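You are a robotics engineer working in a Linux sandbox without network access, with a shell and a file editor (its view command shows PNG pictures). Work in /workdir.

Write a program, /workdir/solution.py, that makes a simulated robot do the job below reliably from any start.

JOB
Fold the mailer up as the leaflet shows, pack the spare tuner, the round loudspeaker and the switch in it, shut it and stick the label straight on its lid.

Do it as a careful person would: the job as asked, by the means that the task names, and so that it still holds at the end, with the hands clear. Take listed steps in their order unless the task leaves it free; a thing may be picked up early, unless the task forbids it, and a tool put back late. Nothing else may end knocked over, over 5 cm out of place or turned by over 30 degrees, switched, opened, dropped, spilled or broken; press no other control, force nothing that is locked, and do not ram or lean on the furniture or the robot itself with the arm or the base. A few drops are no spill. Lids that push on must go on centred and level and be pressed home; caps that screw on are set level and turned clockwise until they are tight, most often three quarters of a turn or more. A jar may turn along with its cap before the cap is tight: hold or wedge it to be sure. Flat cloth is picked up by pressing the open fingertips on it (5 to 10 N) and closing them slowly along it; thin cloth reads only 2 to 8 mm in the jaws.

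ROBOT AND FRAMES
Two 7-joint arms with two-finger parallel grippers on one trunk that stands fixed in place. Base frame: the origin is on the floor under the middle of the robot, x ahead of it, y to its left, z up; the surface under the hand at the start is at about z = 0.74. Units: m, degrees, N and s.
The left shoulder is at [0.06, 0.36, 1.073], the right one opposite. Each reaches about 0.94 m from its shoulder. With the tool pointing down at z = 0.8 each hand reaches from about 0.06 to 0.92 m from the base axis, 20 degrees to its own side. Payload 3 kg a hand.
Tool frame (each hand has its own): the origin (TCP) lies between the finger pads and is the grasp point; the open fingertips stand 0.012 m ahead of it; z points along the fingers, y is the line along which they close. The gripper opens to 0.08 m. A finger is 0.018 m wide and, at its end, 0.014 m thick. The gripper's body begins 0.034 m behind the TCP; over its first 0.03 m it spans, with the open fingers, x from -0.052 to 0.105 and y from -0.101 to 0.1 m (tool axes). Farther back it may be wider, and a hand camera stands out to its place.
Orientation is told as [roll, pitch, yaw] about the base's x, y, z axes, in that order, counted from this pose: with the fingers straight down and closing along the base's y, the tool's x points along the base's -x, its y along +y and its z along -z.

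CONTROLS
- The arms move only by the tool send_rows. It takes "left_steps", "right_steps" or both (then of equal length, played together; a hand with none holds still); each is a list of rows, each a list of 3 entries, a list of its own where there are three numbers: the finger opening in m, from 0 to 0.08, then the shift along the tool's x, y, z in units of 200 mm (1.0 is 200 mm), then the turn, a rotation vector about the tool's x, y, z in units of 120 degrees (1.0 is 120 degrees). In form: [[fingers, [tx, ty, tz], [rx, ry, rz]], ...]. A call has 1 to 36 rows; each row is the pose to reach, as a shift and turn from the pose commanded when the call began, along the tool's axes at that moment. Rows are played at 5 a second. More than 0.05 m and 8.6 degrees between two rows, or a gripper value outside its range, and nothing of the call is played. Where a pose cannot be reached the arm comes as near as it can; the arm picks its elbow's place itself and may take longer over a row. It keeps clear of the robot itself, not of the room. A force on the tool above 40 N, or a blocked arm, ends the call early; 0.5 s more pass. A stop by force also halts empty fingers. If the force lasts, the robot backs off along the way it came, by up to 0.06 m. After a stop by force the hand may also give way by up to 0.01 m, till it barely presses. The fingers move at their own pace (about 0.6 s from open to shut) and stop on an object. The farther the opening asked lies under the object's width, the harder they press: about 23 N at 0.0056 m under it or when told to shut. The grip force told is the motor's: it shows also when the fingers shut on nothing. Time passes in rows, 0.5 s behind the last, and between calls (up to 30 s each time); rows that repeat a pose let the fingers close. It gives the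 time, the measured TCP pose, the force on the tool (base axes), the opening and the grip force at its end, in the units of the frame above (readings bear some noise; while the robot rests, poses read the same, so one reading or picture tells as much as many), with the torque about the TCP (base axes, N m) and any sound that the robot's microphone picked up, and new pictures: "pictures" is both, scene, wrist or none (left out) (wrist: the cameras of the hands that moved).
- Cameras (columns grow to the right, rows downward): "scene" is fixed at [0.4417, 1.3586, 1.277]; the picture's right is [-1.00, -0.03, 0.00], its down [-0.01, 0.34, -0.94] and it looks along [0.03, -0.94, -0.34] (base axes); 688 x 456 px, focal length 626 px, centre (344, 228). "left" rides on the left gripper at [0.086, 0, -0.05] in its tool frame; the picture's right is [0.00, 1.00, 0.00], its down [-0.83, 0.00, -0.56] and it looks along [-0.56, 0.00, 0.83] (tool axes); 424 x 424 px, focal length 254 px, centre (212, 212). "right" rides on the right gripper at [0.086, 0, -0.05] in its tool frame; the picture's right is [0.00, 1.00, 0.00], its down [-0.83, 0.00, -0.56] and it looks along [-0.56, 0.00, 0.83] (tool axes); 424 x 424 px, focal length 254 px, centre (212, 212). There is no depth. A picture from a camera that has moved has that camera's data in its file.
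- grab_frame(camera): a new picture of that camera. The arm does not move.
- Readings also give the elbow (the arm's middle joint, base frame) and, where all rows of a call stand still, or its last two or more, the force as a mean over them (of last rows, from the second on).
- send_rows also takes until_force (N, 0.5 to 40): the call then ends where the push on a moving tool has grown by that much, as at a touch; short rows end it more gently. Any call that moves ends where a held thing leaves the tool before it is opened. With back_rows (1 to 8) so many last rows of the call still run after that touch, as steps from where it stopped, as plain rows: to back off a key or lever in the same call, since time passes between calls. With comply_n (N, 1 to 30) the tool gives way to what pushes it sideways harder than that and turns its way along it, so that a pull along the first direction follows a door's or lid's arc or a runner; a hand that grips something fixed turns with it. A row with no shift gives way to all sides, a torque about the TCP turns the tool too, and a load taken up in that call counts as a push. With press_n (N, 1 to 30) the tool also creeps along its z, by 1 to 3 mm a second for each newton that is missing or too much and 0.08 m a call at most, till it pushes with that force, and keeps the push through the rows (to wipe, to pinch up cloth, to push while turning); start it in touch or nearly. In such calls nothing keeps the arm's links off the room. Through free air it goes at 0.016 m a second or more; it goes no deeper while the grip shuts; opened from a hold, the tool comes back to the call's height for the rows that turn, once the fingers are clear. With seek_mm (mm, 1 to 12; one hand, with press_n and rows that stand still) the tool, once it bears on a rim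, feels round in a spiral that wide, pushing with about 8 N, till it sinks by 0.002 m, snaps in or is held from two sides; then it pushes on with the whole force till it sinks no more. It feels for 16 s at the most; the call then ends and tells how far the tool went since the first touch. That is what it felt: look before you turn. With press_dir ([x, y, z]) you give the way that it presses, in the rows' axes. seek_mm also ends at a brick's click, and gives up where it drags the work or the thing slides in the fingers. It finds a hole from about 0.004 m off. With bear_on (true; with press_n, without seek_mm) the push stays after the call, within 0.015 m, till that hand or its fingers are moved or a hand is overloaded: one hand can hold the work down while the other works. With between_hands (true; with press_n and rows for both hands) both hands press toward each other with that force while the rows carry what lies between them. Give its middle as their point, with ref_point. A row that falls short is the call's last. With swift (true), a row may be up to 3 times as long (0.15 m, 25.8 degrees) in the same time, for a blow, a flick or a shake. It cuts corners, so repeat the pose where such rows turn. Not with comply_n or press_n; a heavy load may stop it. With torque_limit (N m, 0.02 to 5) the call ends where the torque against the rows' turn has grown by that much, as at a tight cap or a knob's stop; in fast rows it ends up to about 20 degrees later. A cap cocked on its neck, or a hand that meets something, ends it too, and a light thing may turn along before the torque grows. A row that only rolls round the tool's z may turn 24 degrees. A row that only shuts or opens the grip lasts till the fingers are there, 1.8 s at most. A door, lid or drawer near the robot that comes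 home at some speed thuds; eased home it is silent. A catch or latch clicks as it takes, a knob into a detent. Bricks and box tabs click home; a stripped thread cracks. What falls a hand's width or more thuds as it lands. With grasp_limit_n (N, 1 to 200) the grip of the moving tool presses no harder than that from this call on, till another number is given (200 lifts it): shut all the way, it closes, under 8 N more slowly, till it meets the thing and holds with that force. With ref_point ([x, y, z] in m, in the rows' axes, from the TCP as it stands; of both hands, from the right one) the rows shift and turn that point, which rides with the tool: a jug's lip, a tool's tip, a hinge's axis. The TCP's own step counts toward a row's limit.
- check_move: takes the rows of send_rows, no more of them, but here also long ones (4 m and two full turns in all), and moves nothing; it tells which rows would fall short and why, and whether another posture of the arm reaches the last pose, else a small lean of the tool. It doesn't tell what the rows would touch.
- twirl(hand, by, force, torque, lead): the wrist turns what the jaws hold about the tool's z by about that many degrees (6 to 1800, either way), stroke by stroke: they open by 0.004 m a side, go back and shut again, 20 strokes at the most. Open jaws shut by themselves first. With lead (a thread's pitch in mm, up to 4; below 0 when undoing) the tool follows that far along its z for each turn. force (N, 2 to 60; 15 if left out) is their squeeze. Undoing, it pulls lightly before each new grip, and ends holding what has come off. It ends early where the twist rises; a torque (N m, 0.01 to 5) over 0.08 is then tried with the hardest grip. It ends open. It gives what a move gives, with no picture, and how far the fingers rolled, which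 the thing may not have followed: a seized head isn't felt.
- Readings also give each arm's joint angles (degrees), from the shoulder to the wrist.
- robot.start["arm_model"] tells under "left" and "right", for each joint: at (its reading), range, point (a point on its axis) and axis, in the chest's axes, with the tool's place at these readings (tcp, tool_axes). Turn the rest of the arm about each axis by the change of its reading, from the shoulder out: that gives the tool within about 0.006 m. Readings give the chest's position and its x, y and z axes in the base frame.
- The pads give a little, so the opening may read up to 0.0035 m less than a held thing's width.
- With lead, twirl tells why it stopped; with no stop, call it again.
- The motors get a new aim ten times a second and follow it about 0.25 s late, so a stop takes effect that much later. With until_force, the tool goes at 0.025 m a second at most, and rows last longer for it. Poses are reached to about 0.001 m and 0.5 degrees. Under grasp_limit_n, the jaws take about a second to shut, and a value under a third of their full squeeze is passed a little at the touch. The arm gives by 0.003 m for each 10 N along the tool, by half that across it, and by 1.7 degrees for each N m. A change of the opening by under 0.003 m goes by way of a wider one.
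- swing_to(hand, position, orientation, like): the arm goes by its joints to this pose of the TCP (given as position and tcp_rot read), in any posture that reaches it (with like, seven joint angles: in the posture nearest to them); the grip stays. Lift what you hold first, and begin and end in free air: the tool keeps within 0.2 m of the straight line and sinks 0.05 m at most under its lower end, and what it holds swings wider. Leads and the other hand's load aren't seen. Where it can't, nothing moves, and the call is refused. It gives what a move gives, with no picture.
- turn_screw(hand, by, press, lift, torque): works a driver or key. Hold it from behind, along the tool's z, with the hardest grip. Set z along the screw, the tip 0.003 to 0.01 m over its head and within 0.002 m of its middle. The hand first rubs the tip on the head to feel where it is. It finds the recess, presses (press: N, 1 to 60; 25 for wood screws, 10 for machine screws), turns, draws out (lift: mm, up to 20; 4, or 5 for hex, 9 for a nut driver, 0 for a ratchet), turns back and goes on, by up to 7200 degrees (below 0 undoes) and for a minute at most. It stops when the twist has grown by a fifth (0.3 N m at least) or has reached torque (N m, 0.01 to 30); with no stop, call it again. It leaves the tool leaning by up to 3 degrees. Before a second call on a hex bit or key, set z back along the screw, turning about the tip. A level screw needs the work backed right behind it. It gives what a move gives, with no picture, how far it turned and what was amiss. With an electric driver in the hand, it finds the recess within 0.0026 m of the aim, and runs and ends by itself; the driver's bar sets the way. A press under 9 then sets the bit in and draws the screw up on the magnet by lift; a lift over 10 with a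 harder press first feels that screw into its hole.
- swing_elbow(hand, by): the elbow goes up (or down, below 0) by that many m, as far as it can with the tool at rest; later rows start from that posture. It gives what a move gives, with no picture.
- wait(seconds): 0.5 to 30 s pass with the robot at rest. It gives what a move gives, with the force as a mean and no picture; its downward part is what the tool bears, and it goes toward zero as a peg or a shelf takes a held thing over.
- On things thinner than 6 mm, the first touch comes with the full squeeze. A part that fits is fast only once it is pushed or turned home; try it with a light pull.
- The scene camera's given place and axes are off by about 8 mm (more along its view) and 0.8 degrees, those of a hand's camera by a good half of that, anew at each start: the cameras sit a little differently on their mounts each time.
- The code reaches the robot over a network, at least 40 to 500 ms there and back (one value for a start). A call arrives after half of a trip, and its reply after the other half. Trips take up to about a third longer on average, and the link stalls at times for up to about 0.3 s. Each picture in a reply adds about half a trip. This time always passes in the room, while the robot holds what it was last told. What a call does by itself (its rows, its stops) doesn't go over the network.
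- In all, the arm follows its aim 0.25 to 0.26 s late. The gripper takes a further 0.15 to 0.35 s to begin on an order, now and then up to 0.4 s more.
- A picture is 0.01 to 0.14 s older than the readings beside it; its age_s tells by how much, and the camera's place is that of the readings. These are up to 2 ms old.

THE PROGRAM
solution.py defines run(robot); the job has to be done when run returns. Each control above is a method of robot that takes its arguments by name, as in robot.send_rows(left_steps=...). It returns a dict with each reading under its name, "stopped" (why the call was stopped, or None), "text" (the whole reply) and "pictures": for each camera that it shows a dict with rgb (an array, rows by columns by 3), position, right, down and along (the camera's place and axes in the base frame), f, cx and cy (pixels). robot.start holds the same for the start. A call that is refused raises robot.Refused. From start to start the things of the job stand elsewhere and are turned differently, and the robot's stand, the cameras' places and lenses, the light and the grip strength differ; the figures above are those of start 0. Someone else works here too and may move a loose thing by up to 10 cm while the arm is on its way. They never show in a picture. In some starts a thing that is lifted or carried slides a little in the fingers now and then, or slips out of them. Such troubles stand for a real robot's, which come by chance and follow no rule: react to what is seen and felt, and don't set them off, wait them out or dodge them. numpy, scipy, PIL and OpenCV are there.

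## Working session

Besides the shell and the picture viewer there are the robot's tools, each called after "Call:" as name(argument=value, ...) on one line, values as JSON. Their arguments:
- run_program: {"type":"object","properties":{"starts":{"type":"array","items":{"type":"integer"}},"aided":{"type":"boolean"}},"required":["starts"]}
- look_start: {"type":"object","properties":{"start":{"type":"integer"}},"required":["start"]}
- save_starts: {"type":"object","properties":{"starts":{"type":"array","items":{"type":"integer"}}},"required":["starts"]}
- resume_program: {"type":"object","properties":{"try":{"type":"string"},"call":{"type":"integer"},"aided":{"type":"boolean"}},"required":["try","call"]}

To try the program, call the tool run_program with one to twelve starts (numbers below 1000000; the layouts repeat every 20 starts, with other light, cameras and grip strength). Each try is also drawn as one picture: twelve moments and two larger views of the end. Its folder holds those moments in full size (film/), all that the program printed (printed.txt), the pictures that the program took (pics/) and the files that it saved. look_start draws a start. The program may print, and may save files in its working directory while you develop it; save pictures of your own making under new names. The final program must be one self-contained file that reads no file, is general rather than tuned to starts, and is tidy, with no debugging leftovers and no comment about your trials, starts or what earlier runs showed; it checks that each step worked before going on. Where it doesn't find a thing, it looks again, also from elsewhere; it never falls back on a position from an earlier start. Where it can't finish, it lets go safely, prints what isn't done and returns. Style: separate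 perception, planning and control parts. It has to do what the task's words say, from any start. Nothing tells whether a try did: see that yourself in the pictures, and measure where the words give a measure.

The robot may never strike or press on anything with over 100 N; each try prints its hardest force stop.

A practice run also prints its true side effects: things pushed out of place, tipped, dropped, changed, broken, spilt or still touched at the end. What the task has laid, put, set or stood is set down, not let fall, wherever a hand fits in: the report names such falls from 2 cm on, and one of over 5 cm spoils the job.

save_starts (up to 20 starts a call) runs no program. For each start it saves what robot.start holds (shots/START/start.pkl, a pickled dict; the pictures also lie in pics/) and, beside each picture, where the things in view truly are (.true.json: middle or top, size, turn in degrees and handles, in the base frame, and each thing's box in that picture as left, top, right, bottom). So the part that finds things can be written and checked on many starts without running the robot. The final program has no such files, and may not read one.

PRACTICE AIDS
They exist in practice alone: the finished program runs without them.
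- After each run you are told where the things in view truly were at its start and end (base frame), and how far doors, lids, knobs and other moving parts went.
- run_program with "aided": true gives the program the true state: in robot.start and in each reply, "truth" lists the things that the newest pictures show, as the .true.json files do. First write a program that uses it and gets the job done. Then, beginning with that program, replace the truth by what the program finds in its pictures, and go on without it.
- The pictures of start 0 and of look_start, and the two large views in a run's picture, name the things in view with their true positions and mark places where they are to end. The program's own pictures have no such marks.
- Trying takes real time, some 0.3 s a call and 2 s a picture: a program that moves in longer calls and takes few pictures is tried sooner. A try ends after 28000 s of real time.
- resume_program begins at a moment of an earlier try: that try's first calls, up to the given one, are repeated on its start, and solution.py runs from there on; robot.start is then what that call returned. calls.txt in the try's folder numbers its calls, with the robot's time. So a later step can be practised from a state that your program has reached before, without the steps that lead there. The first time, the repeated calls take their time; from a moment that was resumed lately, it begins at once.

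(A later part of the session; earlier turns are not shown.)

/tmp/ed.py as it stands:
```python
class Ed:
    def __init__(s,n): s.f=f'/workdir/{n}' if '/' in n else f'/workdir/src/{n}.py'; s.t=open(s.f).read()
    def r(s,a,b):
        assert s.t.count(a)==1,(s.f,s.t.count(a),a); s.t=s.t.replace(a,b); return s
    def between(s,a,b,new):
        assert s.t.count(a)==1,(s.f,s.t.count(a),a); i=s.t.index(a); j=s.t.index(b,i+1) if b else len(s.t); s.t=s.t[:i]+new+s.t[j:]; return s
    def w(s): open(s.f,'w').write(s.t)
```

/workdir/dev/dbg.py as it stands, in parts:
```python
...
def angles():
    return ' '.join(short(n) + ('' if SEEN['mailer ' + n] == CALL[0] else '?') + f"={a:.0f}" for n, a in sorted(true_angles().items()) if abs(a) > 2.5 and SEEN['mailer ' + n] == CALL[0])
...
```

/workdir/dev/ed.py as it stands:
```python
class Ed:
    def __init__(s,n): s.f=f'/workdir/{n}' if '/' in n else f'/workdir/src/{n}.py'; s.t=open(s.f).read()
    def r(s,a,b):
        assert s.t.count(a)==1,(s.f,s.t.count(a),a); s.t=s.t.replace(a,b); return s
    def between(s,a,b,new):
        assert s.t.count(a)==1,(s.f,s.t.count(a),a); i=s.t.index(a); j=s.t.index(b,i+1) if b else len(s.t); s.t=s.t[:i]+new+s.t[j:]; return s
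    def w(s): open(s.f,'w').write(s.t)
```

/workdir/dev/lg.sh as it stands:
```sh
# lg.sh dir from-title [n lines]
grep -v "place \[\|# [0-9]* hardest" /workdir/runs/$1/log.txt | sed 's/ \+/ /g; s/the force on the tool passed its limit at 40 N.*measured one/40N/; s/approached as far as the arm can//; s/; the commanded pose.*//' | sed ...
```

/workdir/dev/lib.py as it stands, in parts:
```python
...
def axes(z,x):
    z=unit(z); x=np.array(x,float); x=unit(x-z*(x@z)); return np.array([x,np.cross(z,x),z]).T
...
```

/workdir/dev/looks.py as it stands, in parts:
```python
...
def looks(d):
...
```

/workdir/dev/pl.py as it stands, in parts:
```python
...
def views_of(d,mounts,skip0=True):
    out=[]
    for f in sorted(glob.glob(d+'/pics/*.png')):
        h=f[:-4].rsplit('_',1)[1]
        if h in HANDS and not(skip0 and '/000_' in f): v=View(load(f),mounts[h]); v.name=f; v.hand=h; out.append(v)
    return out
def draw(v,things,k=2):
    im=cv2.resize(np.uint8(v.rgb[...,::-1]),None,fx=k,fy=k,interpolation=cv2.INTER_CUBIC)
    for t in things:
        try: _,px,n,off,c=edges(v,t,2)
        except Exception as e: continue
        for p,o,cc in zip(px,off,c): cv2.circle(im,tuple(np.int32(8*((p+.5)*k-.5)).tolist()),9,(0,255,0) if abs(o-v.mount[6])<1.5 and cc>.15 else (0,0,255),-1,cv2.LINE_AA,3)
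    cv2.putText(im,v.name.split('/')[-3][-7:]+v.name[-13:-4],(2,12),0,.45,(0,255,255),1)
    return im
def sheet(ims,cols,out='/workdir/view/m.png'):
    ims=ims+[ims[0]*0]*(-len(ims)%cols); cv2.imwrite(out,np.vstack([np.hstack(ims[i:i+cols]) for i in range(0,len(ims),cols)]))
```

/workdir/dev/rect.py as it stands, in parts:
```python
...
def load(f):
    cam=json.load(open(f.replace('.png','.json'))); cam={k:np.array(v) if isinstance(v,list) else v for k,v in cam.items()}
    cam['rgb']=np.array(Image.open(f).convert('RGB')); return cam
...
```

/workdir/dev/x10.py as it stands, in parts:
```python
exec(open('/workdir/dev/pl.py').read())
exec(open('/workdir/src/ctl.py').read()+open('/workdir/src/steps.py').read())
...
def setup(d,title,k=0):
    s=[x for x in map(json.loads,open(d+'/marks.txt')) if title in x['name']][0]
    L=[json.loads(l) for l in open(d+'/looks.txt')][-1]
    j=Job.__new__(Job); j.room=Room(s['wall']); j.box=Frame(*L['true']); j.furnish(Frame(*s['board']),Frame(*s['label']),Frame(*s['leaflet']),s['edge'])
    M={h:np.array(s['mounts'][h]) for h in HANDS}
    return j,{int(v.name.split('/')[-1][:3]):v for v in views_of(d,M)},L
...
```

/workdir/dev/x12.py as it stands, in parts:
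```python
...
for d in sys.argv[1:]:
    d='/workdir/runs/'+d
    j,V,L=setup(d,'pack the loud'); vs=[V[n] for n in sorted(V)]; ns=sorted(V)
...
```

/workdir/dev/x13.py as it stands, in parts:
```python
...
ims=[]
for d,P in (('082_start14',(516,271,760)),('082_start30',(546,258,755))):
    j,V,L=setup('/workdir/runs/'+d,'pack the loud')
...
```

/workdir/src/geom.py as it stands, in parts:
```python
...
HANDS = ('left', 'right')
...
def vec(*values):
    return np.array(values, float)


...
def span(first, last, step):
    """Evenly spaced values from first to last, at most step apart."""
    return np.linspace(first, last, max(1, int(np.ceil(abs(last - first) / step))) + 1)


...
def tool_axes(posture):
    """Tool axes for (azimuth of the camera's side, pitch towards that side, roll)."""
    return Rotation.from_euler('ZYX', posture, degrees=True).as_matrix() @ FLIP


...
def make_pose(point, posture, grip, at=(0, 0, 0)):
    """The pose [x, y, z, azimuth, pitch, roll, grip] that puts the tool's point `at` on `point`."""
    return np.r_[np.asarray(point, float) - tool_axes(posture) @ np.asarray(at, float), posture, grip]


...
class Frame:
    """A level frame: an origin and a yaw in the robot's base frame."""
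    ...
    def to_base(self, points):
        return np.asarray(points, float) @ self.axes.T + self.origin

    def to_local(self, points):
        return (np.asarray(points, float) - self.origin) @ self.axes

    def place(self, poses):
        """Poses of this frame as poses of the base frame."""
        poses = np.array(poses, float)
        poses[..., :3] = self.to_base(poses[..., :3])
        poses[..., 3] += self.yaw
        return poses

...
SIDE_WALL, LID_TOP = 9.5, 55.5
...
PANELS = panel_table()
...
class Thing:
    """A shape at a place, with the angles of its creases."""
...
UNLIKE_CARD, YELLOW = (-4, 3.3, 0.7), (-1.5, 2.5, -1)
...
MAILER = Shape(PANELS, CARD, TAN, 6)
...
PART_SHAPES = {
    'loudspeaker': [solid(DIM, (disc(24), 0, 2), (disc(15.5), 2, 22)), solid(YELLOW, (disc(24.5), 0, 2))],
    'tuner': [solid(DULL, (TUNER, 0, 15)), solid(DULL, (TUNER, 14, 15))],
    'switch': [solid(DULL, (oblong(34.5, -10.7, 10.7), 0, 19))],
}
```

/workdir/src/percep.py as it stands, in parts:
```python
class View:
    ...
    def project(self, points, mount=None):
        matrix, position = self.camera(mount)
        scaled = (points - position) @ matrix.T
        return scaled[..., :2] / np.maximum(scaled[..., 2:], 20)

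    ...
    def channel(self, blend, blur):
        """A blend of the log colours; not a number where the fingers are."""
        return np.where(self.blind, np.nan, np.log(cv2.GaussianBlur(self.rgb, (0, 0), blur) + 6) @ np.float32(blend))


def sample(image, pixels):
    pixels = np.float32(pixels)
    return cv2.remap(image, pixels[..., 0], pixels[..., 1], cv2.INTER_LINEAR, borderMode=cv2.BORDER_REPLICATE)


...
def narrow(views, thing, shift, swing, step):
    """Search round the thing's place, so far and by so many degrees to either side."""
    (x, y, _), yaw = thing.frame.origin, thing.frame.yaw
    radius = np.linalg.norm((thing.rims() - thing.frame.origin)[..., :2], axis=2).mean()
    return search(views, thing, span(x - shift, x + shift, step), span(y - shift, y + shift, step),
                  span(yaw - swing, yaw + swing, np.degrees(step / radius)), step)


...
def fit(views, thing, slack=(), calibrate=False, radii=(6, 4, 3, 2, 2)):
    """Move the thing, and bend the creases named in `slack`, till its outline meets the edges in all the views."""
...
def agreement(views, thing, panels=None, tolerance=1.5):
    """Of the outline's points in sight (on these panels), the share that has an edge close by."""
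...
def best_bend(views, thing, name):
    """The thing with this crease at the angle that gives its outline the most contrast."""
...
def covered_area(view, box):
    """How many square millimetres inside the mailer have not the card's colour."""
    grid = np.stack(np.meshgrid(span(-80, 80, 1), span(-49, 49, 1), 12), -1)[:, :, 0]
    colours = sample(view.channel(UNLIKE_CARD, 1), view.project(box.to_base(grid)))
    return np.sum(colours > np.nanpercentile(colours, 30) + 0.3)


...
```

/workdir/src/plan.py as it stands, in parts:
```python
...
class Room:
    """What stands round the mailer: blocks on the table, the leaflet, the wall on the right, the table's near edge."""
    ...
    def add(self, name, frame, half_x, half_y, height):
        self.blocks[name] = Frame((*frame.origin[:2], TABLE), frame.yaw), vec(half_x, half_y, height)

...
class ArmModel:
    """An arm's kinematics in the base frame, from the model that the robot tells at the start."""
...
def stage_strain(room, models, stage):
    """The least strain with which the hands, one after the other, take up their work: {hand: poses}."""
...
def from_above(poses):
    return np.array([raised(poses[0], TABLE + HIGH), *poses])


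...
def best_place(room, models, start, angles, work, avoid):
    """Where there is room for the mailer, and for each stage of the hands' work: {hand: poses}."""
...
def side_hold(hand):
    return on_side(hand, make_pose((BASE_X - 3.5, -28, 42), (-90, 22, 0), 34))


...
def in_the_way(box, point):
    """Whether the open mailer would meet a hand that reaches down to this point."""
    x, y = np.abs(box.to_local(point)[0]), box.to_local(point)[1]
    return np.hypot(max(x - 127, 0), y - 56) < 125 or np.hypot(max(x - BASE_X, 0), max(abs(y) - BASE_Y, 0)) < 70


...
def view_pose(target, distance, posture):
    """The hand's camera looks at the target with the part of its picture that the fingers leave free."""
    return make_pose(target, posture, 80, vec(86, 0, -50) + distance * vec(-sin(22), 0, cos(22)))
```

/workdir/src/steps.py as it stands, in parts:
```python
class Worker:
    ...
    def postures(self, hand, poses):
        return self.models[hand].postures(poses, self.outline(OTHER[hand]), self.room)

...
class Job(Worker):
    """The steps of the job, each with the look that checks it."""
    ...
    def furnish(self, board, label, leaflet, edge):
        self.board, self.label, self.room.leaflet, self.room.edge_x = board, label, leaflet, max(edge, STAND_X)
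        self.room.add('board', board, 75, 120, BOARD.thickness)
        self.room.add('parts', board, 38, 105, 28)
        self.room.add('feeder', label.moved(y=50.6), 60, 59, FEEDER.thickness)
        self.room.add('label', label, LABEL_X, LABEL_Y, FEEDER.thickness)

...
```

```bash
cd /workdir; cat dev/pl.py dev/lib.py | head -60; grep -n "UNLIKE_CARD\|^LIGHT\|ORANGE" src/geom.py; grep -h "covered\|lies" runs/083_start*/log.txt runs/082_start*/log.txt| head -60 | paste - - | cut -c1-120; grep -n "covered" -B3 runs/083_start18/log.txt | cut -c1-150 | head -20
```

```text
import sys,glob,json,time; sys.path[:0]=['/workdir/dev']
exec(''.join(open(f'/workdir/src/{n}.py').read() for n in('geom','percep','plan')))
from rect import load
np.set_printoptions(precision=2,suppress=True,linewidth=200)
def views_of(d,mounts,skip0=True):
    out=[]
    for f in sorted(glob.glob(d+'/pics/*.png')):
        h=f[:-4].rsplit('_',1)[1]
        if h in HANDS and not(skip0 and '/000_' in f): v=View(load(f),mounts[h]); v.name=f; v.hand=h; out.append(v)
    return out
def draw(v,things,k=2):
    im=cv2.resize(np.uint8(v.rgb[...,::-1]),None,fx=k,fy=k,interpolation=cv2.INTER_CUBIC)
    for t in things:
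        try: _,px,n,off,c=edges(v,t,2)
        except Exception as e: continue
        for p,o,cc in zip(px,off,c): cv2.circle(im,tuple(np.int32(8*((p+.5)*k-.5)).tolist()),9,(0,255,0) if abs(o-v.mount[6])<1.5 and cc>.15 else (0,0,255),-1,cv2.LINE_AA,3)
    cv2.putText(im,v.name.split('/')[-3][-7:]+v.name[-13:-4],(2,12),0,.45,(0,255,255),1)
    return im
def sheet(ims,cols,out='/workdir/view/m.png'):
    ims=ims+[ims[0]*0]*(-len(ims)%cols); cv2.imwrite(out,np.vstack([np.hstack(ims[i:i+cols]) for i in range(0,len(ims),cols)]))
import numpy as np, json, pickle, cv2
from scipy.spatial.transform import Rotation as Rot
from PIL import Image
np.set_printoptions(precision=4,suppress=True,linewidth=200)
R0=np.diag([-1.,1,-1])
def rpy2R(r): return Rot.from_euler('xyz',r,degrees=True).as_matrix()@R0
def R2rpy(R): return Rot.from_matrix(R@R0.T).as_euler('xyz',degrees=True)
def rot(ax,deg):
    ax=np.array(ax,float); return Rot.from_rotvec(ax/np.linalg.norm(ax)*np.radians(deg)).as_matrix()
def Rx(d): return rot([1,0,0],d)
def Ry(d): return rot([0,1,0],d)
def Rz(d): return rot([0,0,1],d)
def V(*a): return np.array(a,float)
def unit(v): v=np.array(v,float); return v/np.linalg.norm(v)
def axes(z,x):
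    z=unit(z); x=np.array(x,float); x=unit(x-z*(x@z)); return np.array([x,np.cross(z,x),z]).T
CAMP=np.array([0.086,0,-0.05])
CAMR=np.array([[0,1,0],[-0.8264,0,-0.5632],[-0.5632,0,0.8264]]).T
def campose(pos,target,right):
    pos=np.array(pos,float)
    a=unit(np.array(target)-pos); r=np.array(right,float); r=unit(r-a*(r@a)); d=np.cross(a,r)
    R=np.array([r,d,a]).T@CAMR.T
    R=Rot.from_matrix(R).as_matrix()
    return pos-R@CAMP,R
H=('left','right')
def log(*a):
    with open('log.txt','a') as f: print(*a,file=f)
class Ctl:
    def __init__(s,robot):
        s.robot=robot; s.r=robot.start; s.cmd={}; s.g={}; s.truth={}; s.n=0
        for h in H: s.sync(h); s.g[h]=min(0.08,max(0,s.r[h+'_gripper_width']))
        s.note(s.r)
    def note(s,r):
        if 'left_position' in r:
            s.r=r
            with open('joints.txt','a') as f: print(json.dumps([s.n+1]+[r[h+k] for h in H for k in('_position','_tcp_rot','_joint angles')]),file=f)
        extra=[l for l in r['text'].split('\n') if not (l.split(':')[0].replace('left_','').replace('right_','') in ('clock','position','tcp_rot','ft_force','mean force','moment','gripper_width','gripper_force','joint angles','elbow','chest position','chest axes','taken','stops so far','still pressing with') or 'joints allow' in l)]
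        if extra: log('  #',s.n+1,' | '.join(extra)[:400])
        for t in r.get('truth') or []: s.truth[t['name']]=t
    def pose(s,h): return np.array(s.r[h+'_position']),rpy2R(s.r[h+'_tcp_rot'])
214:BRIGHT_TAN, TAN, RED, ORANGE = (-3, 7, -3), (-5, 10.3, -5), (5, -5, 0), (6, -3, -1.5)
215:LIGHT, WHITE, GREY, DULL, DIM = (0.3, 0.4, 0.3), (0, 0, 1), (-1.5, 0, 1.5), (-4, 3.3, 0.4), (-4.5, 3.3, 0.4)
216:UNLIKE_CARD, YELLOW = (-4, 3.3, 0.7), (-1.5, 2.5, -1)
   lies tuner [-41.    0.4   3. ] 89	   covered 0.0 2928
   covered 2928 2911	  # 467 stopped in row 3 (left hand): the force on the tool changed by as much as was asked; the co
   lies loudspeaker [10.3  9.8  3. ] -73	   covered 2911 4072
  # 504 stopped in row 3 (left hand): the force on the tool changed by as much as was asked; the commanded pose now lies
   covered 4072 5114	   lies switch [ 50.6 -17.2   3. ] 89
   covered 0.0 2180	   lies loudspeaker [7.3 9.4 3. ] 52
   covered 2180 3594	   lies tuner [-45.3 -11.3   3. ] -90
   covered 3594 5066	   lies tuner [-44.   -1.5   3. ] 90
   covered 0.0 2992	   lies loudspeaker [ 7.6 10.2  3. ] -76
   covered 2992 4103	   covered 4103 4112
   lies switch [ 50.3 -16.1   3. ] 91	   covered 4112 5161
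   lies loudspeaker [ 6.8 11.1  3. ] 110	   covered 0.0 1349
   lies tuner [-48.6  -8.6   3. ] -91	   covered 1349 3941
   covered 3941 4050	   covered 4050 4052
   covered 4052 4060	   covered 4060 4058
   covered 4058 4053	   covered 0.0 65
   covered 65 128	   covered 128 166
   covered 166 73	   covered 73 146
   lies loudspeaker [3.  9.4 3. ] -75	   covered 0.0 1342
   lies tuner [-47.   -3.7   3. ] 90	   covered 1342 4203
  # 460 stopped in row 3 (left hand): the force on the tool changed by as much as was asked; the commanded pose now lies
   covered 4203 5271	   lies loudspeaker [0.6 9.3 3. ] 155
   covered 0.0 1162	   lies tuner [-45.  -11.1   3. ] -90
   covered 1162 4020	  # 484 stopped in row 3 (left hand): the force on the tool changed by as much as was asked; the co
   lies switch [ 53.1 -15.8   3. ] 90	   covered 4020 5072
   covered 0.0 1	   covered 1 0
   covered 0 0	   covered 0 0
   covered 0 0	
145-   lies switch [ 50.6 -17.2   3. ] 89
146-   split left 3
147-[415] LOCATED 0.90 d(-0.9,0.5,-0.3) 
148:   covered 0.0 2180
--
158-   lies loudspeaker [7.3 9.4 3. ] 52
159-   split left 3
160-[451] LOCATED 0.88 d(-1.2,0.5,-0.3) 
161:   covered 2180 3594
--
168-[475] down l:[-41.3 -25. 26.6] F[0.1 -0.3 -0.5] g38.9 | d(-1.1,0.4,-0.3) z-0 bw=88 fw=90 lbe=89 lfe=90 liw=86 low=90 lwt=93 rfe=90 riw=87
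169-   lies tuner [-45.3 -11.3   3. ] -90
170-[485] LOCATED 0.90 d(-1.2,0.7,-0.3) 
171:   covered 3594 5066
```

```bash
cd /workdir; cat > dev/x14.py <<'E'
exec(open('/workdir/dev/pl.py').read())
ims=[]
for d in ('083_start18','083_start14','083_start19','083_start30','082_start30'):
    d='/workdir/runs/'+d
    s=[x for x in map(json.loads,open(d+'/marks.txt'))][-1]; M={h:np.array(s['mounts'][h]) for h in HANDS}
    L=[l for l in map(json.loads,open(d+'/looks.txt'))]
    V=views_of(d,M)
    for v in V:
        if v.hand!='left': continue
        n=int(v.name.split('/')[-1][:3]); l=[x for x in L if x['call']<=n+5]
        if not l: continue
        box=Frame(*l[-1]['true'])
        want=view_pose(box.origin,350,(box.yaw-90,-15,0)); cam=want[:3]+tool_axes(want[3:6])@vec(86,0,-50)
        if np.linalg.norm(cam-v.position)<12 and v.axes[2]@(tool_axes(want[3:6])@vec(-.56,0,.83))>.99:
            grid = np.stack(np.meshgrid(span(-80, 80, 1), span(-49, 49, 1), 12), -1)[:, :, 0]
            px=v.project(box.to_base(grid)); c=sample(v.channel(UNLIKE_CARD,1),px); rgb=np.uint8(sample(v.rgb,px))[...,::-1]
            m=np.uint8(np.clip((c-np.nanpercentile(c,30))*255,0,255)); m=np.dstack([m,m,np.where(m>76,255,m)])
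            im=np.vstack([rgb,m]); cv2.putText(im,d[-7:]+' %d'%covered_area(v,box),(2,110),0,.4,(0,255,255),1); ims.append(np.ascontiguousarray(im))
print(len(ims)); sheet(ims[:24],8)
E
python dev/x14.py
```

```text
18
```

View /workdir/view/m.png

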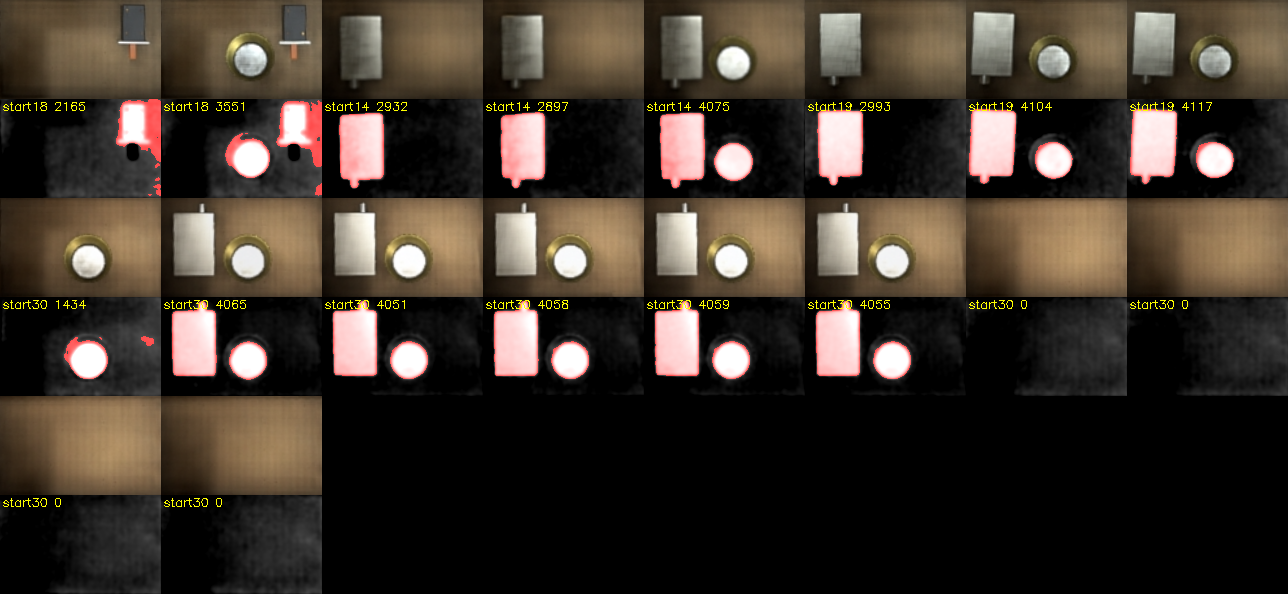

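```bash
cd /workdir; cp -r src old/src_0540; cat > /tmp/e.py <<'E'
exec(open('/workdir/dev/ed.py').read())
Ed('percep').r("np.sum(colours > np.nanpercentile(colours, 30) + 0.3)","np.sum(colours > np.nanmedian(colours) + 0.35)").w()
Ed('plan').r("""

def carry_path(""","""
WAY_IN = [make_pose((-255, -40, 94), (-90, 0, 0), 60), make_pose((0, 0, 94), (-90, 0, 0), 60)]


def carry_path(""").w()
Ed('steps').r('''"""Drag the mailer away from a point that a hand has to reach down to."""''','''"""Drag the mailer away from a point that a hand has to reach down to, and to where parts can be carried in."""''')\
.r("Frame(point, self.box.yaw), 130, 130, 300)","Frame(point, self.box.yaw), 160, 130, 40)")\
.r("{'left': [make_pose((0, 0, 30), (-90, 0, 0), 60)]}], SIDE_WALL)","{'left': WAY_IN}], SIDE_WALL)")\
.r("self.box.to_base((-255, -40, 0))\n","self.box.place(WAY_IN)[0, :3]\n")\
.r("""            if in_the_way(self.box, part.frame.origin):
""","""            cramped = stage_strain(self.room, self.models, {'left': self.box.place(WAY_IN)}) > 5
            if cramped or in_the_way(self.box, part.frame.origin):
""").w()
E
python /tmp/e.py; python dev/x14.py; cat > dev/x15.py <<'E'
exec(open('/workdir/dev/x10.py').read())
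import pickle
def log(*a): pass
for d in sorted(glob.glob('/workdir/runs/08[0-3]*')+glob.glob('/workdir/runs/07[6-9]*')):
    try: s=[x for x in map(json.loads,open(d+'/marks.txt')) if 'pack' in x['name']][0]
    except Exception: continue
    n=int(d.split('start')[1].split('_')[0])%20
    j=Job.__new__(Job); j.room=Room(s['wall']); j.box=Frame(*s['box']); j.furnish(Frame(*s['board']),Frame(*s['label']),Frame(*s['leaflet']),s['edge'])
    start=pickle.load(open(f'/workdir/shots/{n}/start.pkl','rb')); models={h:ArmModel(start,h) for h in HANDS}
    st=stage_strain(j.room,models,{'left':j.box.place(WAY_IN)}); out=''
    if st>5:
        for k,t in s['truth'].items():
            if k.endswith(('tuner','switch','loudspeaker')):
                p=vec(*t['centre'])*1000; p[2]=746; hand='right' if j.box.to_local(p)[0]<0 else 'left'
                j.room.add('reach',Frame(p,j.box.yaw),160,130,40)
                g=best_place(j.room,models,j.box,s['angles'],[{hand:[side_hold(hand)]},{'left':WAY_IN}],[]); del j.room.blocks['reach']
                name=k.split()[-1]; part=Thing(PART_SHAPES[name][0],Frame(p,t['yaw']+90*(name=='tuner')))
                best=min(models['left'].postures(from_above(g.place(carry_path('left',name,q,part,g))),None,j.room)[0][0] for q in range(2))
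                out+=f'\n    {name} {p[:2].round()} -> {g.origin[:2]} {g.yaw} way {stage_strain(j.room,models,{"left":g.place(WAY_IN)}):.1f} carry {best:.1f} {in_the_way(g,p)}'
    print(d[-11:],j.box.origin[:2].round(),round(j.box.yaw),'%.1f'%st,out)
E
python dev/x15.py
```

```text
18
081_start30 [[0.389, 0.312, 0.747]]Traceback (most recent call last):
  File "/workdir/dev/x15.py", line 1, in <module>
    exec(open('/workdir/dev/x10.py').read())
    ~~~~^^^^^^^^^^^^^^^^^^^^^^^^^^^^^^^^^^^^
  File "<string>", line 16, in <module>
TypeError: spot_part() takes 5 positional arguments but 6 were given
```

View /workdir/view/m.png

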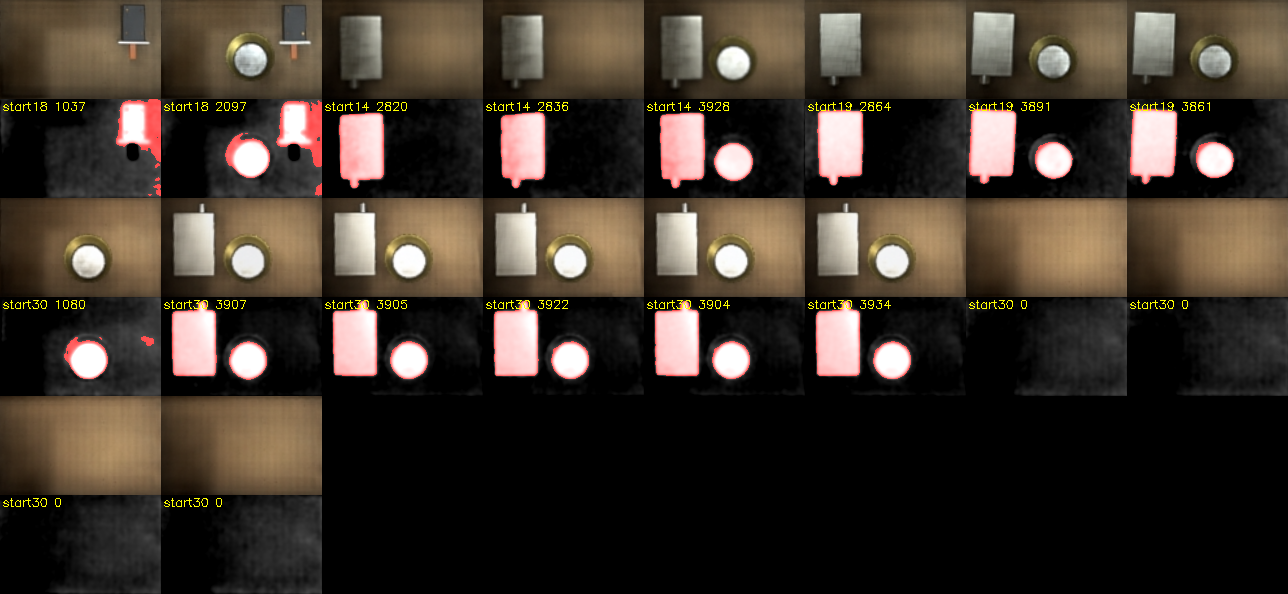

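```bash
cd /workdir; sed -i '/^if __name__/,$d' dev/x10.py; python dev/x15.py
```

```text
/076_start1 [480. -14.] -90 0.4 
076_start13 [494.  -1.] -90 0.3 
076_start16 [494. -15.] -89 0.3 
/076_start3 [556.  14.] -109 0.2 
081_start25 [481.  -0.] -90 0.4 
081_start29 [494.  30.] -90 0.3 
081_start30 [466. 106.] -90 0.7 
081_start36 [500. -16.] -89 0.3 
082_start14 [457. -65.] -86 0.6 
082_start15 [487.  40.] -87 0.5 
082_start29 [501.  27.] -87 0.4 
082_start30 [486.  -0.] -87 0.5 
083_start14 [503. -93.] -87 0.4 
083_start18 [471.  10.] -86 0.7 
083_start19 [501.   0.] -88 0.3 
083_start30 [487.  -2.] -87 0.5 
```

```bash
cd /workdir; W=190 sh dev/lg.sh 083_start14 'crease the tuck' 75; sed -n 420,466p src/plan.py
```

```text
== crease the tuck flap call 580 clock 1467.4
 label grips [(3.4, 'right', 34, -0.1), (4.2, 'right', 44, -0.1), (4.4, 'right', 54, -0.1), (5.2, 'right', 34, 0.1), (5.4, 'right', 44, 0.1)]
 posture left [-31. 52. 92. 116. -77. 77. 97.] strain 2.5 [1.1 0. 0. 0. 0. 0.4 0. 0. 0.4 0. ]
 split left 3
[586] gripped l:[-88.5 -28. 41.7] F[-0.2 -0.1 0. ] g9.3 | d(1.4,-1.2,0.3) z0 bw=89 fw=90 lbe=90 lfe=90 liw=89 llw=94 low=90 lwt=92 riw=88
[587] dragged l:[-90.6 -28.3 41.6] F[0.5 -0.4 0. ] g9.3 | d(-0.6,-1.6,0.3) z0 bw=89 fw=90 lbe=90 lfe=90 liw=89 llw=94 low=90 lwt=92
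 split right 3
 split right 2
[597] 80 l:[-89.8 -28.2 41.6] F[0.9 1. 5.4] g9.3 r:[52. 31.9 166.9] F[0.8 -1.4 4.5] g6.2 | d(0.3,-1.2,0.5) z-0 fw=90 lbe=90 lfe=90 liw=89 llw=94 low=90 lwt=92 l=3 rlw=95 tf=68
 # 598 stopped in row 4 (right hand): the held thing left the tool
 # 599 stopped in row 4 (right hand): the held thing left the tool
 split left 3
 split left 2
[617] LOCATED 0.83 d(0.7,-0.8,-0.0) 
== shut the lid call 617 clock 1562.5
 posture right [ 74. 6. -32. 121. -14. 47. 71.] strain 3.9 [0.4 0. 0. 0. 0. 0. 2.4 0. 0.1 0. ]
[623] alone r:[26.9 -49.3 129.6] F[-0.4 -1.1 3. ] g39.9 | d(-0.5,-0.2,-0.0) z-0 bw=90 fw=90 llw=94 l=31 rbe=90 riw=88 rlw=94 row=90 rwt=91 tf=94
 split left 3
[629] (50, 114) r:[28.2 -51.6 100.9] F[-0.3 -3.4 -0.4] g40.0 l:[-27.8 29.5 102.9] F[-0.4 2.9 7. ] g40.2 | d(-0.1,0.7,0.4) z-0 bw=91 fw=90 liw=89 llw=94 low=90 lwt=91 l=44 rlw=94 rwt=91 tf=11
[631] (62, 115) r:[27.8 -54.9 81.2] F[0.7 -2.7 -0.4] g40.0 l:[-27.4 22.1 94.5] F[-1. 1.8 5. ] g40.2 | d(0.4,1.0,0.6) z-0 bw=91 fw=90 liw=89 llw=94 low=90 lwt=91 l=56 rlw=94 rwt=91 tf=114
[633] (68, 112) r:[26.9 -57.7 71.3] F[0.5 -2.7 -0.2] g40.0 l:[-27.2 18.9 90. ] F[0.6 2.3 3.3] g40.3 | d(0.1,2.6,0.8) z-0 bw=91 fw=90 liw=89 llw=94 low=90 lwt=91 l=63 rlw=94 rwt=91 tf=109
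[636] 84 l:[-27.3 11.4 75.9] F[0.2 0.3 2.6] g40.3 | d(0.4,1.7,0.8) z-0 bw=91 fw=90 liw=89 llw=94 low=90 lwt=91 l=82 rlw=94 rwt=91 tf=97
[637] 90 l:[-27.6 10.1 71.8] F[-1. 0.6 4.4] g40.4 | d(0.3,1.4,0.8) z-0 bw=91 fw=89 liw=89 llw=94 low=90 lwt=91 l=87 rlw=94 rwt=91 tf=93
[638] 94 l:[-27.6 10.1 70.7] F[-1.2 -2.8 11.5] g40.4 | d(0.3,1.5,0.8) z-0 bw=91 fw=89 liw=89 llw=94 low=90 lwt=91 l=88 rlw=94 rwt=91 tf=92
 split left 3
[651] LOCATED 0.82 d(0.3,-0.9,0.1) l=91/29 tf=88/117
 posture right [ 74. 6. -32. 121. -13. 47. 70.] strain 3.8 [0.3 0. 0. 0. 0. 0. 2.4 0. 0.1 0. ]
[657] alone r:[27.5 -49.8 127.3] F[0.2 0.1 0. ] g39.9 | d(0.3,-0.9,0.1) z-0 bw=91 fw=89 lwt=91 l=91 rbe=90 riw=88 rlw=94 row=90 rwt=91 tf=88
TROUBLE the fingers missed the tuck flap [ -4.5 -35.8 0.5 155. 0.4 61. -0.4] [ 79.8 20.1 -31.2 132.2 -22.2 24.8 89.7]
[666] LOCATED 0.91 d(0.2,-0.8,0.2) l=91/90
== stick the label on call 666 clock 1668.8
 label grips [(3.4, 'right', 37, -30), (3.4, 'right', 34, -0.1), (3.6, 'right', 46, -30), (4.0, 'right', 56, -30), (4.3, 'right', 44, -0.1)]
[675] 1696.7 laid [ 2.6 -26.9 22.1] F[ 0.3 -0.2 -0.1] g0.0 label [447.5 205.7 19.5] 44 tilt 0 [0.815, 0.816]
 split right 3
[692] 1736.3 gripped [ 2.3 -26.4 11.8] F[0.1 0. 0.1] g0.4 label [-1.7 0.1 7. ] 0 tilt 0 [0.815, 0.829]
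[695] 1739.6 pull [ 2.3 -26.3 11.8] F[ 0.4 -0.6 -3.9] g0.4
[697] 1745.6 pull [ 2.3 -26.4 11.9] F[-0.2 -0.9 -4. ] g0.4
[699] 1751.8 pull [ 2.5 -26.4 12. ] F[-2.8 -2.3 -3.8] g0.4
[701] 1757.8 pull [ 2.3 -26.6 12.1] F[ 0.2 1.8 -8.1] g0.4
[703] 1764.0 pull [ 2.3 -26.8 12. ] F[-0.1 -0.3 -0. ] g0.4
[705] 1766.7 pull [ 1.7 -26.9 12.4] F[ 3. 0.6 -6.7] g0.4
[707] 1772.9 pull [ 2. -27.2 12.5] F[-3.1 0.4 -4. ] g0.4
[709] 1778.9 pull [ 2.3 -27.5 12.6] F[ 0.3 -3.2 -4.7] g0.4
[711] 1785.0 pull [ 1.3 -27.7 12.5] F[ 2. -1.4 -8.4] g0.4
[713] 1791.1 pull [ 1.7 -27.9 12.3] F[-3.3 -0.7 -0. ] g0.4
[715] 1797.1 pull [ 2. -28.2 12.5] F[ 0.7 2.7 -2.4] g0.4
[717] 1803.2 pull [ 1.9 -28.4 13. ] F[ 0.6 -1.9 -6.9] g0.1
[719] 1809.3 pull [ 2.1 -28.4 14.1] F[ 0.6 -1.2 -3.3] g0.6
[721] 1815.5 pull [ 2.1 -28.4 14.1] F[ 0. -0. -0.1] g0.4
[723] 1818.2 pull [ 2.1 -28.4 14.1] F[-0.1 0.1 0.1] g0.4
[725] 1820.8 pull [ 2.1 -28.4 15.4] F[ 0.1 -0.3 0. ] g0.4
[727] 1823.5 pull [ 2.2 -29.4 16.4] F[-0.3 -0. -0. ] g0.4
[729] 1826.0 pull [ 2.2 -29.5 17.5] F[-0.1 0.2 0.2] g0.4
[731] 1828.5 pull [ 2.4 -30.4 19.1] F[-0.1 0.1 0.1] g0.7
[733] 1831.2 pull [ 2.5 -30. 20.5] F[-0.1 0.4 -0.1] g0.3
[734] 1834.1 up [ 1.7 -29.9 68.5] F[-0.4 -0. 0.1] g0.3 label [-3. -2.6 55. ] 0 tilt 21 [0.855, 0.886]
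 split right 3
[743] 1857.2 laid [ 2. -28.2 22.6] F[-0.1 -0.2 -0.2] g0.5 label [-3.4 1. 12.5] 0 tilt 14 [0.797, 0.819]
[750] pressed l:[13.5 20.6 72.3] F[-0.4 -5.4 10.8] g14.1 | d(0.2,-0.7,0.2) z-0 bw=91 fw=89 llw=94 l=91 rbe=90 riw=88 rlw=94 row=90 rwt=91 tf=88
[752] 1880.5 off [ 3.1 -52.6 41.6] F[ 0.1 -0.4 0.1] g6.7 label [-2.7 -0.9 1.5] 1 tilt 3 [0.796, 0.799]
 label at [-2.5 -0.9 0. ] 0.8
== press the label down call 763 clock 1904.4
 label at [-2.5 -0.8 0. ] 0.8
[772] pressed l:[12.4 20.8 69.6] F[-0.1 -2.1 10.5] g0.0 | d(0.1,-0.5,0.1) z-0 bw=91 fw=89 liw=89 llw=94 low=90 lwt=91 l=91 riw=88 row=90 rwt=91 tf=88
[775] pressed l:[-13.8 21.2 69.6] F[-2.4 -1.2 10.8] g0.0 | d(0.2,0.2,0.3) z-0 bw=91 fw=89 liw=89 llw=94 low=90 lwt=91 l=92 riw=88 row=90 rwt=91 tf=88
[778] pressed l:[37.7 20.5 69.4] F[-3.4 -3.8 11.6] g0.0 | d(0.5,0.1,0.2) z-0 bw=91 fw=89 liw=89 llw=94 low=90 lwt=91 l=92 riw=88 row=90 rwt=91 tf=88
[781] pressed l:[12.3 -1.6 68.7] F[-1. -3.8 9.9] g0.0 | d(0.7,0.3,0.3) z-0 bw=91 fw=89 liw=89 llw=94 low=90 lwt=91 l=92 riw=88 row=90 rwt=91 tf=88
[784] pressed l:[-13.7 0.2 68.8] F[-2.3 -2.9 9.6] g0.0 | d(0.7,0.3,0.3) z-0 bw=91 fw=89 liw=89 llw=94 low=90 lwt=91 l=92 riw=88 row=90 rwt=91 tf=88
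[788] pressed l:[38.7 -0.2 68.7] F[-0.4 -3.8 13.2] g0.0 | d(0.8,0.5,0.2) z-0 bw=91 fw=89 liw=89 llw=94 low=90 lwt=91 l=92 riw=88 row=90 rwt=91 tf=88
[791] pressed l:[12.9 -21.9 67.7] F[-1.3 -4.9 12.4] g0.0 | d(0.7,0.7,0.2) z-0 bw=90 fw=89 liw=89 llw=94 low=90 lwt=91 l=92 riw=88 row=90 rwt=91 tf=87
[794] pressed l:[-13. -21.7 67.8] F[-0. -4.6 10. ] g0.0 | d(0.6,0.8,0.1) z-0 bw=90 fw=89 liw=89 llw=94 low=90 lwt=91 l=92 riw=88 row=90 rwt=91 tf=87
[797] pressed l:[39.5 -21. 67.6] F[-1.7 -3.7 9.7] g0.0 | d(0.6,1.0,0.2) z-0 bw=90 fw=89 liw=89 llw=94 low=90 lwt=91 l=92 riw=88 row=90 rwt=91 tf=87
[798] 1970.5 dabbed [ 23.5 -20.6 48.8] F[ 0.6 -0.1 0.3] g0.0 label [-1.5 1.6 0.5] 1 tilt 3 [0.794, 0.798]
 label at [-2.1 2. 0. ] 0.8
== end call 804 clock 1978.8
    x, y = np.abs(box.to_local(point)[0]), box.to_local(point)[1]
    return np.hypot(max(x - 127, 0), y - 56) < 125 or np.hypot(max(x - BASE_X, 0), max(abs(y) - BASE_Y, 0)) < 70


def lid_point(lid, along, outside=0.0, x=0.0, tuck=None):
    """A point of the lid, which leans forward by `lid`; with the tuck flap's angle, a point of that flap."""
    point, angle = vec(x, BASE_Y, CARD / 2 + WALL), lid
    if tuck is not None:
        point, angle = lid_point(lid, TUCK_Y - LID_Y, x=x), lid + tuck
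    return point + along * vec(0, -sin(angle), cos(angle)) + outside * vec(0, cos(angle), sin(angle))


def wing_pose(angle, gap=0.0):
    """A corner of one fingertip stands behind the right wing, the wing being at this angle."""
    hinge = lid_point(np.interp(angle, (0, 20, 60, 100, 160), (0, 5, 4, 0, -6)), 58, x=WING_X)
    along, outside = vec(cos(angle), -sin(angle), 0), vec(sin(angle), cos(angle), 0)
    radius = np.interp(angle, (0, 45), (31, 36))
    posture = [np.interp(angle, (0, 30, 160), values) for values in ((-5, -15, -85), (32, 31, 26), (0, 1, 8))]
    return make_pose(hinge + radius * along + (gap + CARD / 2) * outside, posture, 80, (-FINGER_X, 54, TIP))


def fork_pose(angle, grip):
    """The jaws stand loosely round the right end of the tuck flap, and lean forward by this angle."""
    crease = lid_point(0, 0, x=50, tuck=0)
    return swung(make_pose(crease + (0, 0, 10), (0, 12, 0), grip, (0, 0, TIP)), crease, (1, 0, 0), angle)


# The angles of the lid and of the tuck flap on the way down: pushed by the flap alone, then with a hand on each.
TUCK_ALONE = [(0, 34), (1, 45), (3, 60), (5, 70), (8, 80), (14, 85), (20, 88), (28, 90), (36, 92)]
TUCK_GUIDED = [(36, 92), (44, 102), (50, 114), (56, 116), (62, 115), (68, 112)]


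def tuck_pose(lid, tuck, gap=0.0):
    """The fingertips bear on the tuck flap: first with their ends on its rim, then with their edges on its face."""
    angle = lid + tuck
    pitch = np.interp(angle, (105, 165), (15, 30))
    radius = np.interp(angle, (105, 106, 165), (TUCK, TUCK - FINGER_X, 31))
    at = (-FINGER_X if angle > 105.5 else 0, 0, TIP + gap)
    return make_pose(lid_point(lid, radius, CARD / 2, 28, tuck), (-90, pitch, 0), 40, at)


def lid_pose(lid, gap=0.0):
    """The fingertips bear on the middle of the lid from behind."""
    posture = (90, np.interp(lid, (60, 90), (20, 0)), 0)
    return make_pose(lid_point(lid, 52, CARD / 2 + gap, -28), posture, 40, (-FINGER_X, 0, TIP))
```

```bash
cd /workdir; sed -i 's/if st>5:/if st>5 or d.endswith("083_start30"):/' dev/x15.py; sed -i "s#glob.glob('/workdir/runs/08\[0-3\]\*')+glob.glob('/workdir/runs/07\[6-9\]\*')#glob.glob('/workdir/runs/083_start30')#" dev/x15.py; python dev/x15.py; cat dev/looks.py
```

```text
083_start30 [487.  -2.] -87 0.5 
    tuner [616. 338.] -> [570.   0.] -90.0 way 0.2 carry 0.2 False
    loudspeaker [631. 260.] -> [570. -45.] -90.0 way 0.2 carry 0.5 False
    switch [643. 181.] -> [ 510. -120.] -90.0 way 0.4 carry 0.6 False
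exec(open('/workdir/dev/pl.py').read())
def looks(d):
    L=[json.loads(l) for l in open(d+'/looks.txt')]; M={h:np.zeros(7) for h in HANDS}; V=views_of(d,M); out=[]; k=0
    for l in L:
        vs=[]
        for p in l['places']:
            while np.linalg.norm(V[k].position-p)>0.01: k+=1
            vs.append(V[k]); k+=1
        for h in HANDS: M[h][:]=l['mounts'][h]
        l['views']=vs; l['T']={n[7:]:t['now'] for n,t in l['truth'].items() if 'now' in t and n.startswith('mailer ')}
        l['guess']=Thing(MAILER,Frame(*l['before']['box']),l['before']['angles']); out.append(l)
    return out
def short(n): return ''.join(x[0] for x in n.split())
```

```bash
cd /workdir; cat > dev/x16.py <<'E'
exec(open('/workdir/dev/looks.py').read())
ims=[]
for d in sorted(glob.glob('/workdir/runs/08[1-3]*')):
  for l in looks(d):
    if 'lid' not in l['before']['doubtful']: continue
    V=l['views']; g=l['guess']; out=[]
    slack={name:5.0 for name in PANELS if name=='lid' or g.angles.get(name) and not name.endswith(('ear','top','inner wall'))}; slack.update({'lid':3.0,'tuck flap':3.0})
    n=narrow(V,g,16,6,4)
    for a in (90,60,30,0):
        f=fit(V,Thing(MAILER,n.frame,{**g.angles,'lid':a}),slack,radii=(9,6,4,3,2,2)); out.append('%d->%d %.2f'%(a,f.angles['lid'],agreement(V,f)))
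        if '083_start14' in d and a in(90,30) and len(ims)<4: ims+=[draw(v,[f],1) for v in V]
    print(d[-11:],'true',l['T']['lid'],'bend',best_bend(V,n,'lid').angles['lid'],out)
sheet(ims,4)
E
python dev/x16.py
```

```text
081_start25 true 91.2 bend 76 ['90->89 0.93', '60->67 0.88', '30->28 0.75', '0->-3 0.58']
081_start36 true 91.2 bend 76 ['90->90 0.93', '60->68 0.87', '30->29 0.79', '0->0 0.60']
082_start15 true 91.3 bend 76 ['90->89 0.94', '60->56 0.86', '30->29 0.80', '0->1 0.71']
082_start29 true 91.2 bend 76 ['90->89 0.94', '60->56 0.86', '30->28 0.78', '0->0 0.65']
083_start14 true 91.3 bend 32 ['90->89 0.90', '60->90 0.90', '30->29 0.81', '0->-1 0.69']
083_start14 true 91.3 bend 84 ['90->90 0.90', '60->90 0.91', '30->28 0.79', '0->0 0.69']
083_start18 true 90.3 bend 76 ['90->91 0.91', '60->59 0.75', '30->28 0.79', '0->0 0.70']
083_start19 true 81.7 bend 80 ['90->82 0.93', '60->82 0.93', '30->28 0.79', '0->-3 0.65']
```

View /workdir/view/m.png

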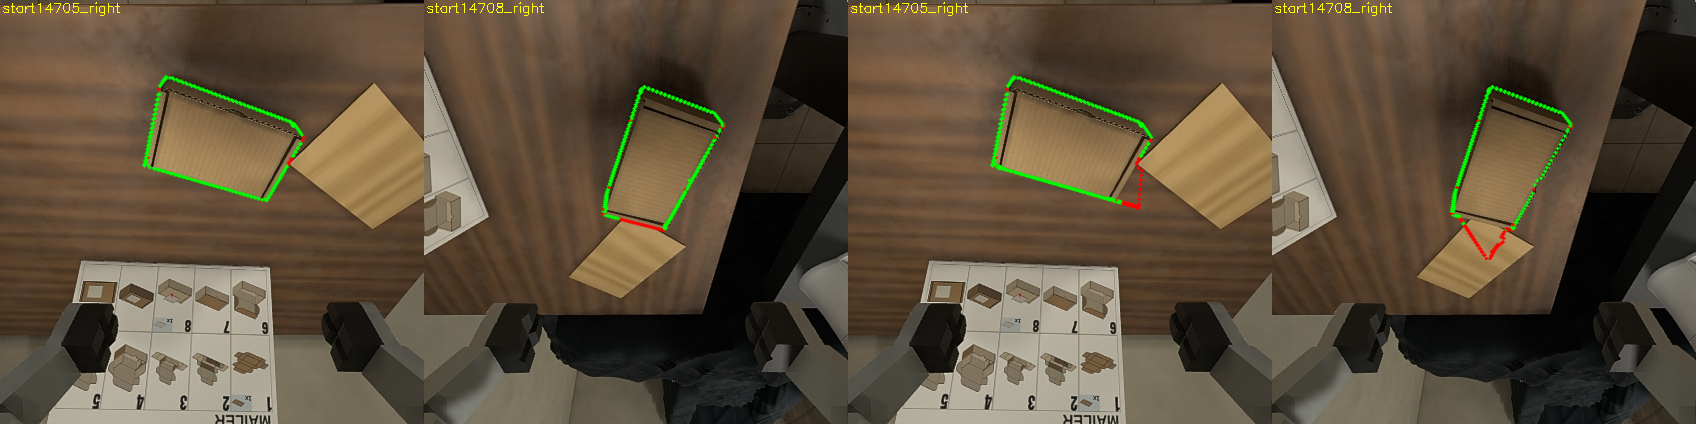

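```bash
cd /workdir; nproc; cat > dev/x17.py <<'E'
exec(open('/workdir/dev/looks.py').read())
from multiprocessing import Pool
def one(d):
  res=[]
  try: L=looks(d)
  except Exception as e: return res
  for l in L:
    D=[n for n in l['before']['doubtful'] if not n.endswith('ear')]
    if not D or not l['T']: continue
    V=l['views']; g=l['guess']
    slack={name:5.0 for name in PANELS if name in D or g.angles.get(name) and not name.endswith(('ear','top','inner wall'))}
    if 'back wall' in slack: slack.update({'lid':3.0,'tuck flap':3.0})
    n=narrow(V,g,16,6,4); a=fit(V,n,slack,radii=(9,6,4,3,2,2)); b=fit(V,best_bend(V,n,D[0]),slack,radii=(9,6,4,3,2,2))
    res.append((d[-11:],D[0],l['T'][D[0]],a.angles.get(D[0],0),agreement(V,a),b.angles[D[0]],agreement(V,b)))
  return res
if __name__=='__main__':
  R=sum(Pool(4).map(one,sorted(glob.glob('/workdir/runs/08[0-3]*')+glob.glob('/workdir/runs/07[0-9]*'))),[])
  print(len(R))
  for r in R:
    pick=r[3] if r[4]>r[6] else r[5]
    if abs(r[5]-r[2])>10 or abs(pick-r[2])>10: print(r[0],r[1],'true %.0f plain %.0f %.2f bent %.0f %.2f'%r[2:],'OK' if abs(pick-r[2])<=10 else 'bad')
E
OMP_NUM_THREADS=1 timeout 570 python dev/x17.py | head -50; grep -a "dabbed" -B1 runs/083_start19/log.txt | cut -c1-220
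```

```text
2
256
/072_start1 tuck flap true 32 plain 37 0.83 bent 2 0.75 OK
/072_start3 lid true 91 plain 89 0.92 bent 80 0.91 OK
/072_start4 right outer wall true 20 plain -2 0.30 bent -1 0.31 bad
/072_start4 lid true 92 plain 90 0.90 bent 81 0.86 OK
/072_start4 lid true 92 plain 90 0.90 bent 80 0.84 OK
/072_start4 lid true 92 plain 90 0.90 bent 81 0.83 OK
/073_start4 lid true 92 plain 92 0.89 bent 80 0.84 OK
/073_start7 lid true 91 plain 90 0.93 bent 80 0.86 OK
075_start16 lid true 91 plain 89 0.94 bent 80 0.87 OK
/075_start8 left lid wing true 95 plain 288 0.81 bent 274 0.79 bad
076_start13 lid true 91 plain 90 0.78 bent 69 0.74 OK
076_start16 lid true 91 plain 90 0.93 bent 80 0.89 OK
/076_start3 left outer wall true 8 plain 61 0.44 bent 9 0.40 bad
081_start30 left outer wall true 7 plain 66 0.39 bent 44 0.42 bad
081_start36 lid true 91 plain 90 0.93 bent 79 0.91 OK
082_start29 lid true 91 plain 89 0.94 bent 79 0.87 OK
083_start14 lid true 91 plain 90 0.90 bent 29 0.82 OK
[788] pressed r:[42.5 -22.8 68.3] F[4.1 -0.7 9. ] g0.1 | d(2.8,-11.7,-1.6) z-0 bw=91 fw=89 liw=89 llw=98 low=90 lwt=90 l=92 riw=88 row=90 rwt=92 tf=88
[789] 1669.7 dabbed [ 28.7 -23.2  48.3] F[ 0.   0.2 -0.6] g0.1 label [-1.1 -0.6  0.5] 0 tilt 3 [0.795, 0.798]
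```

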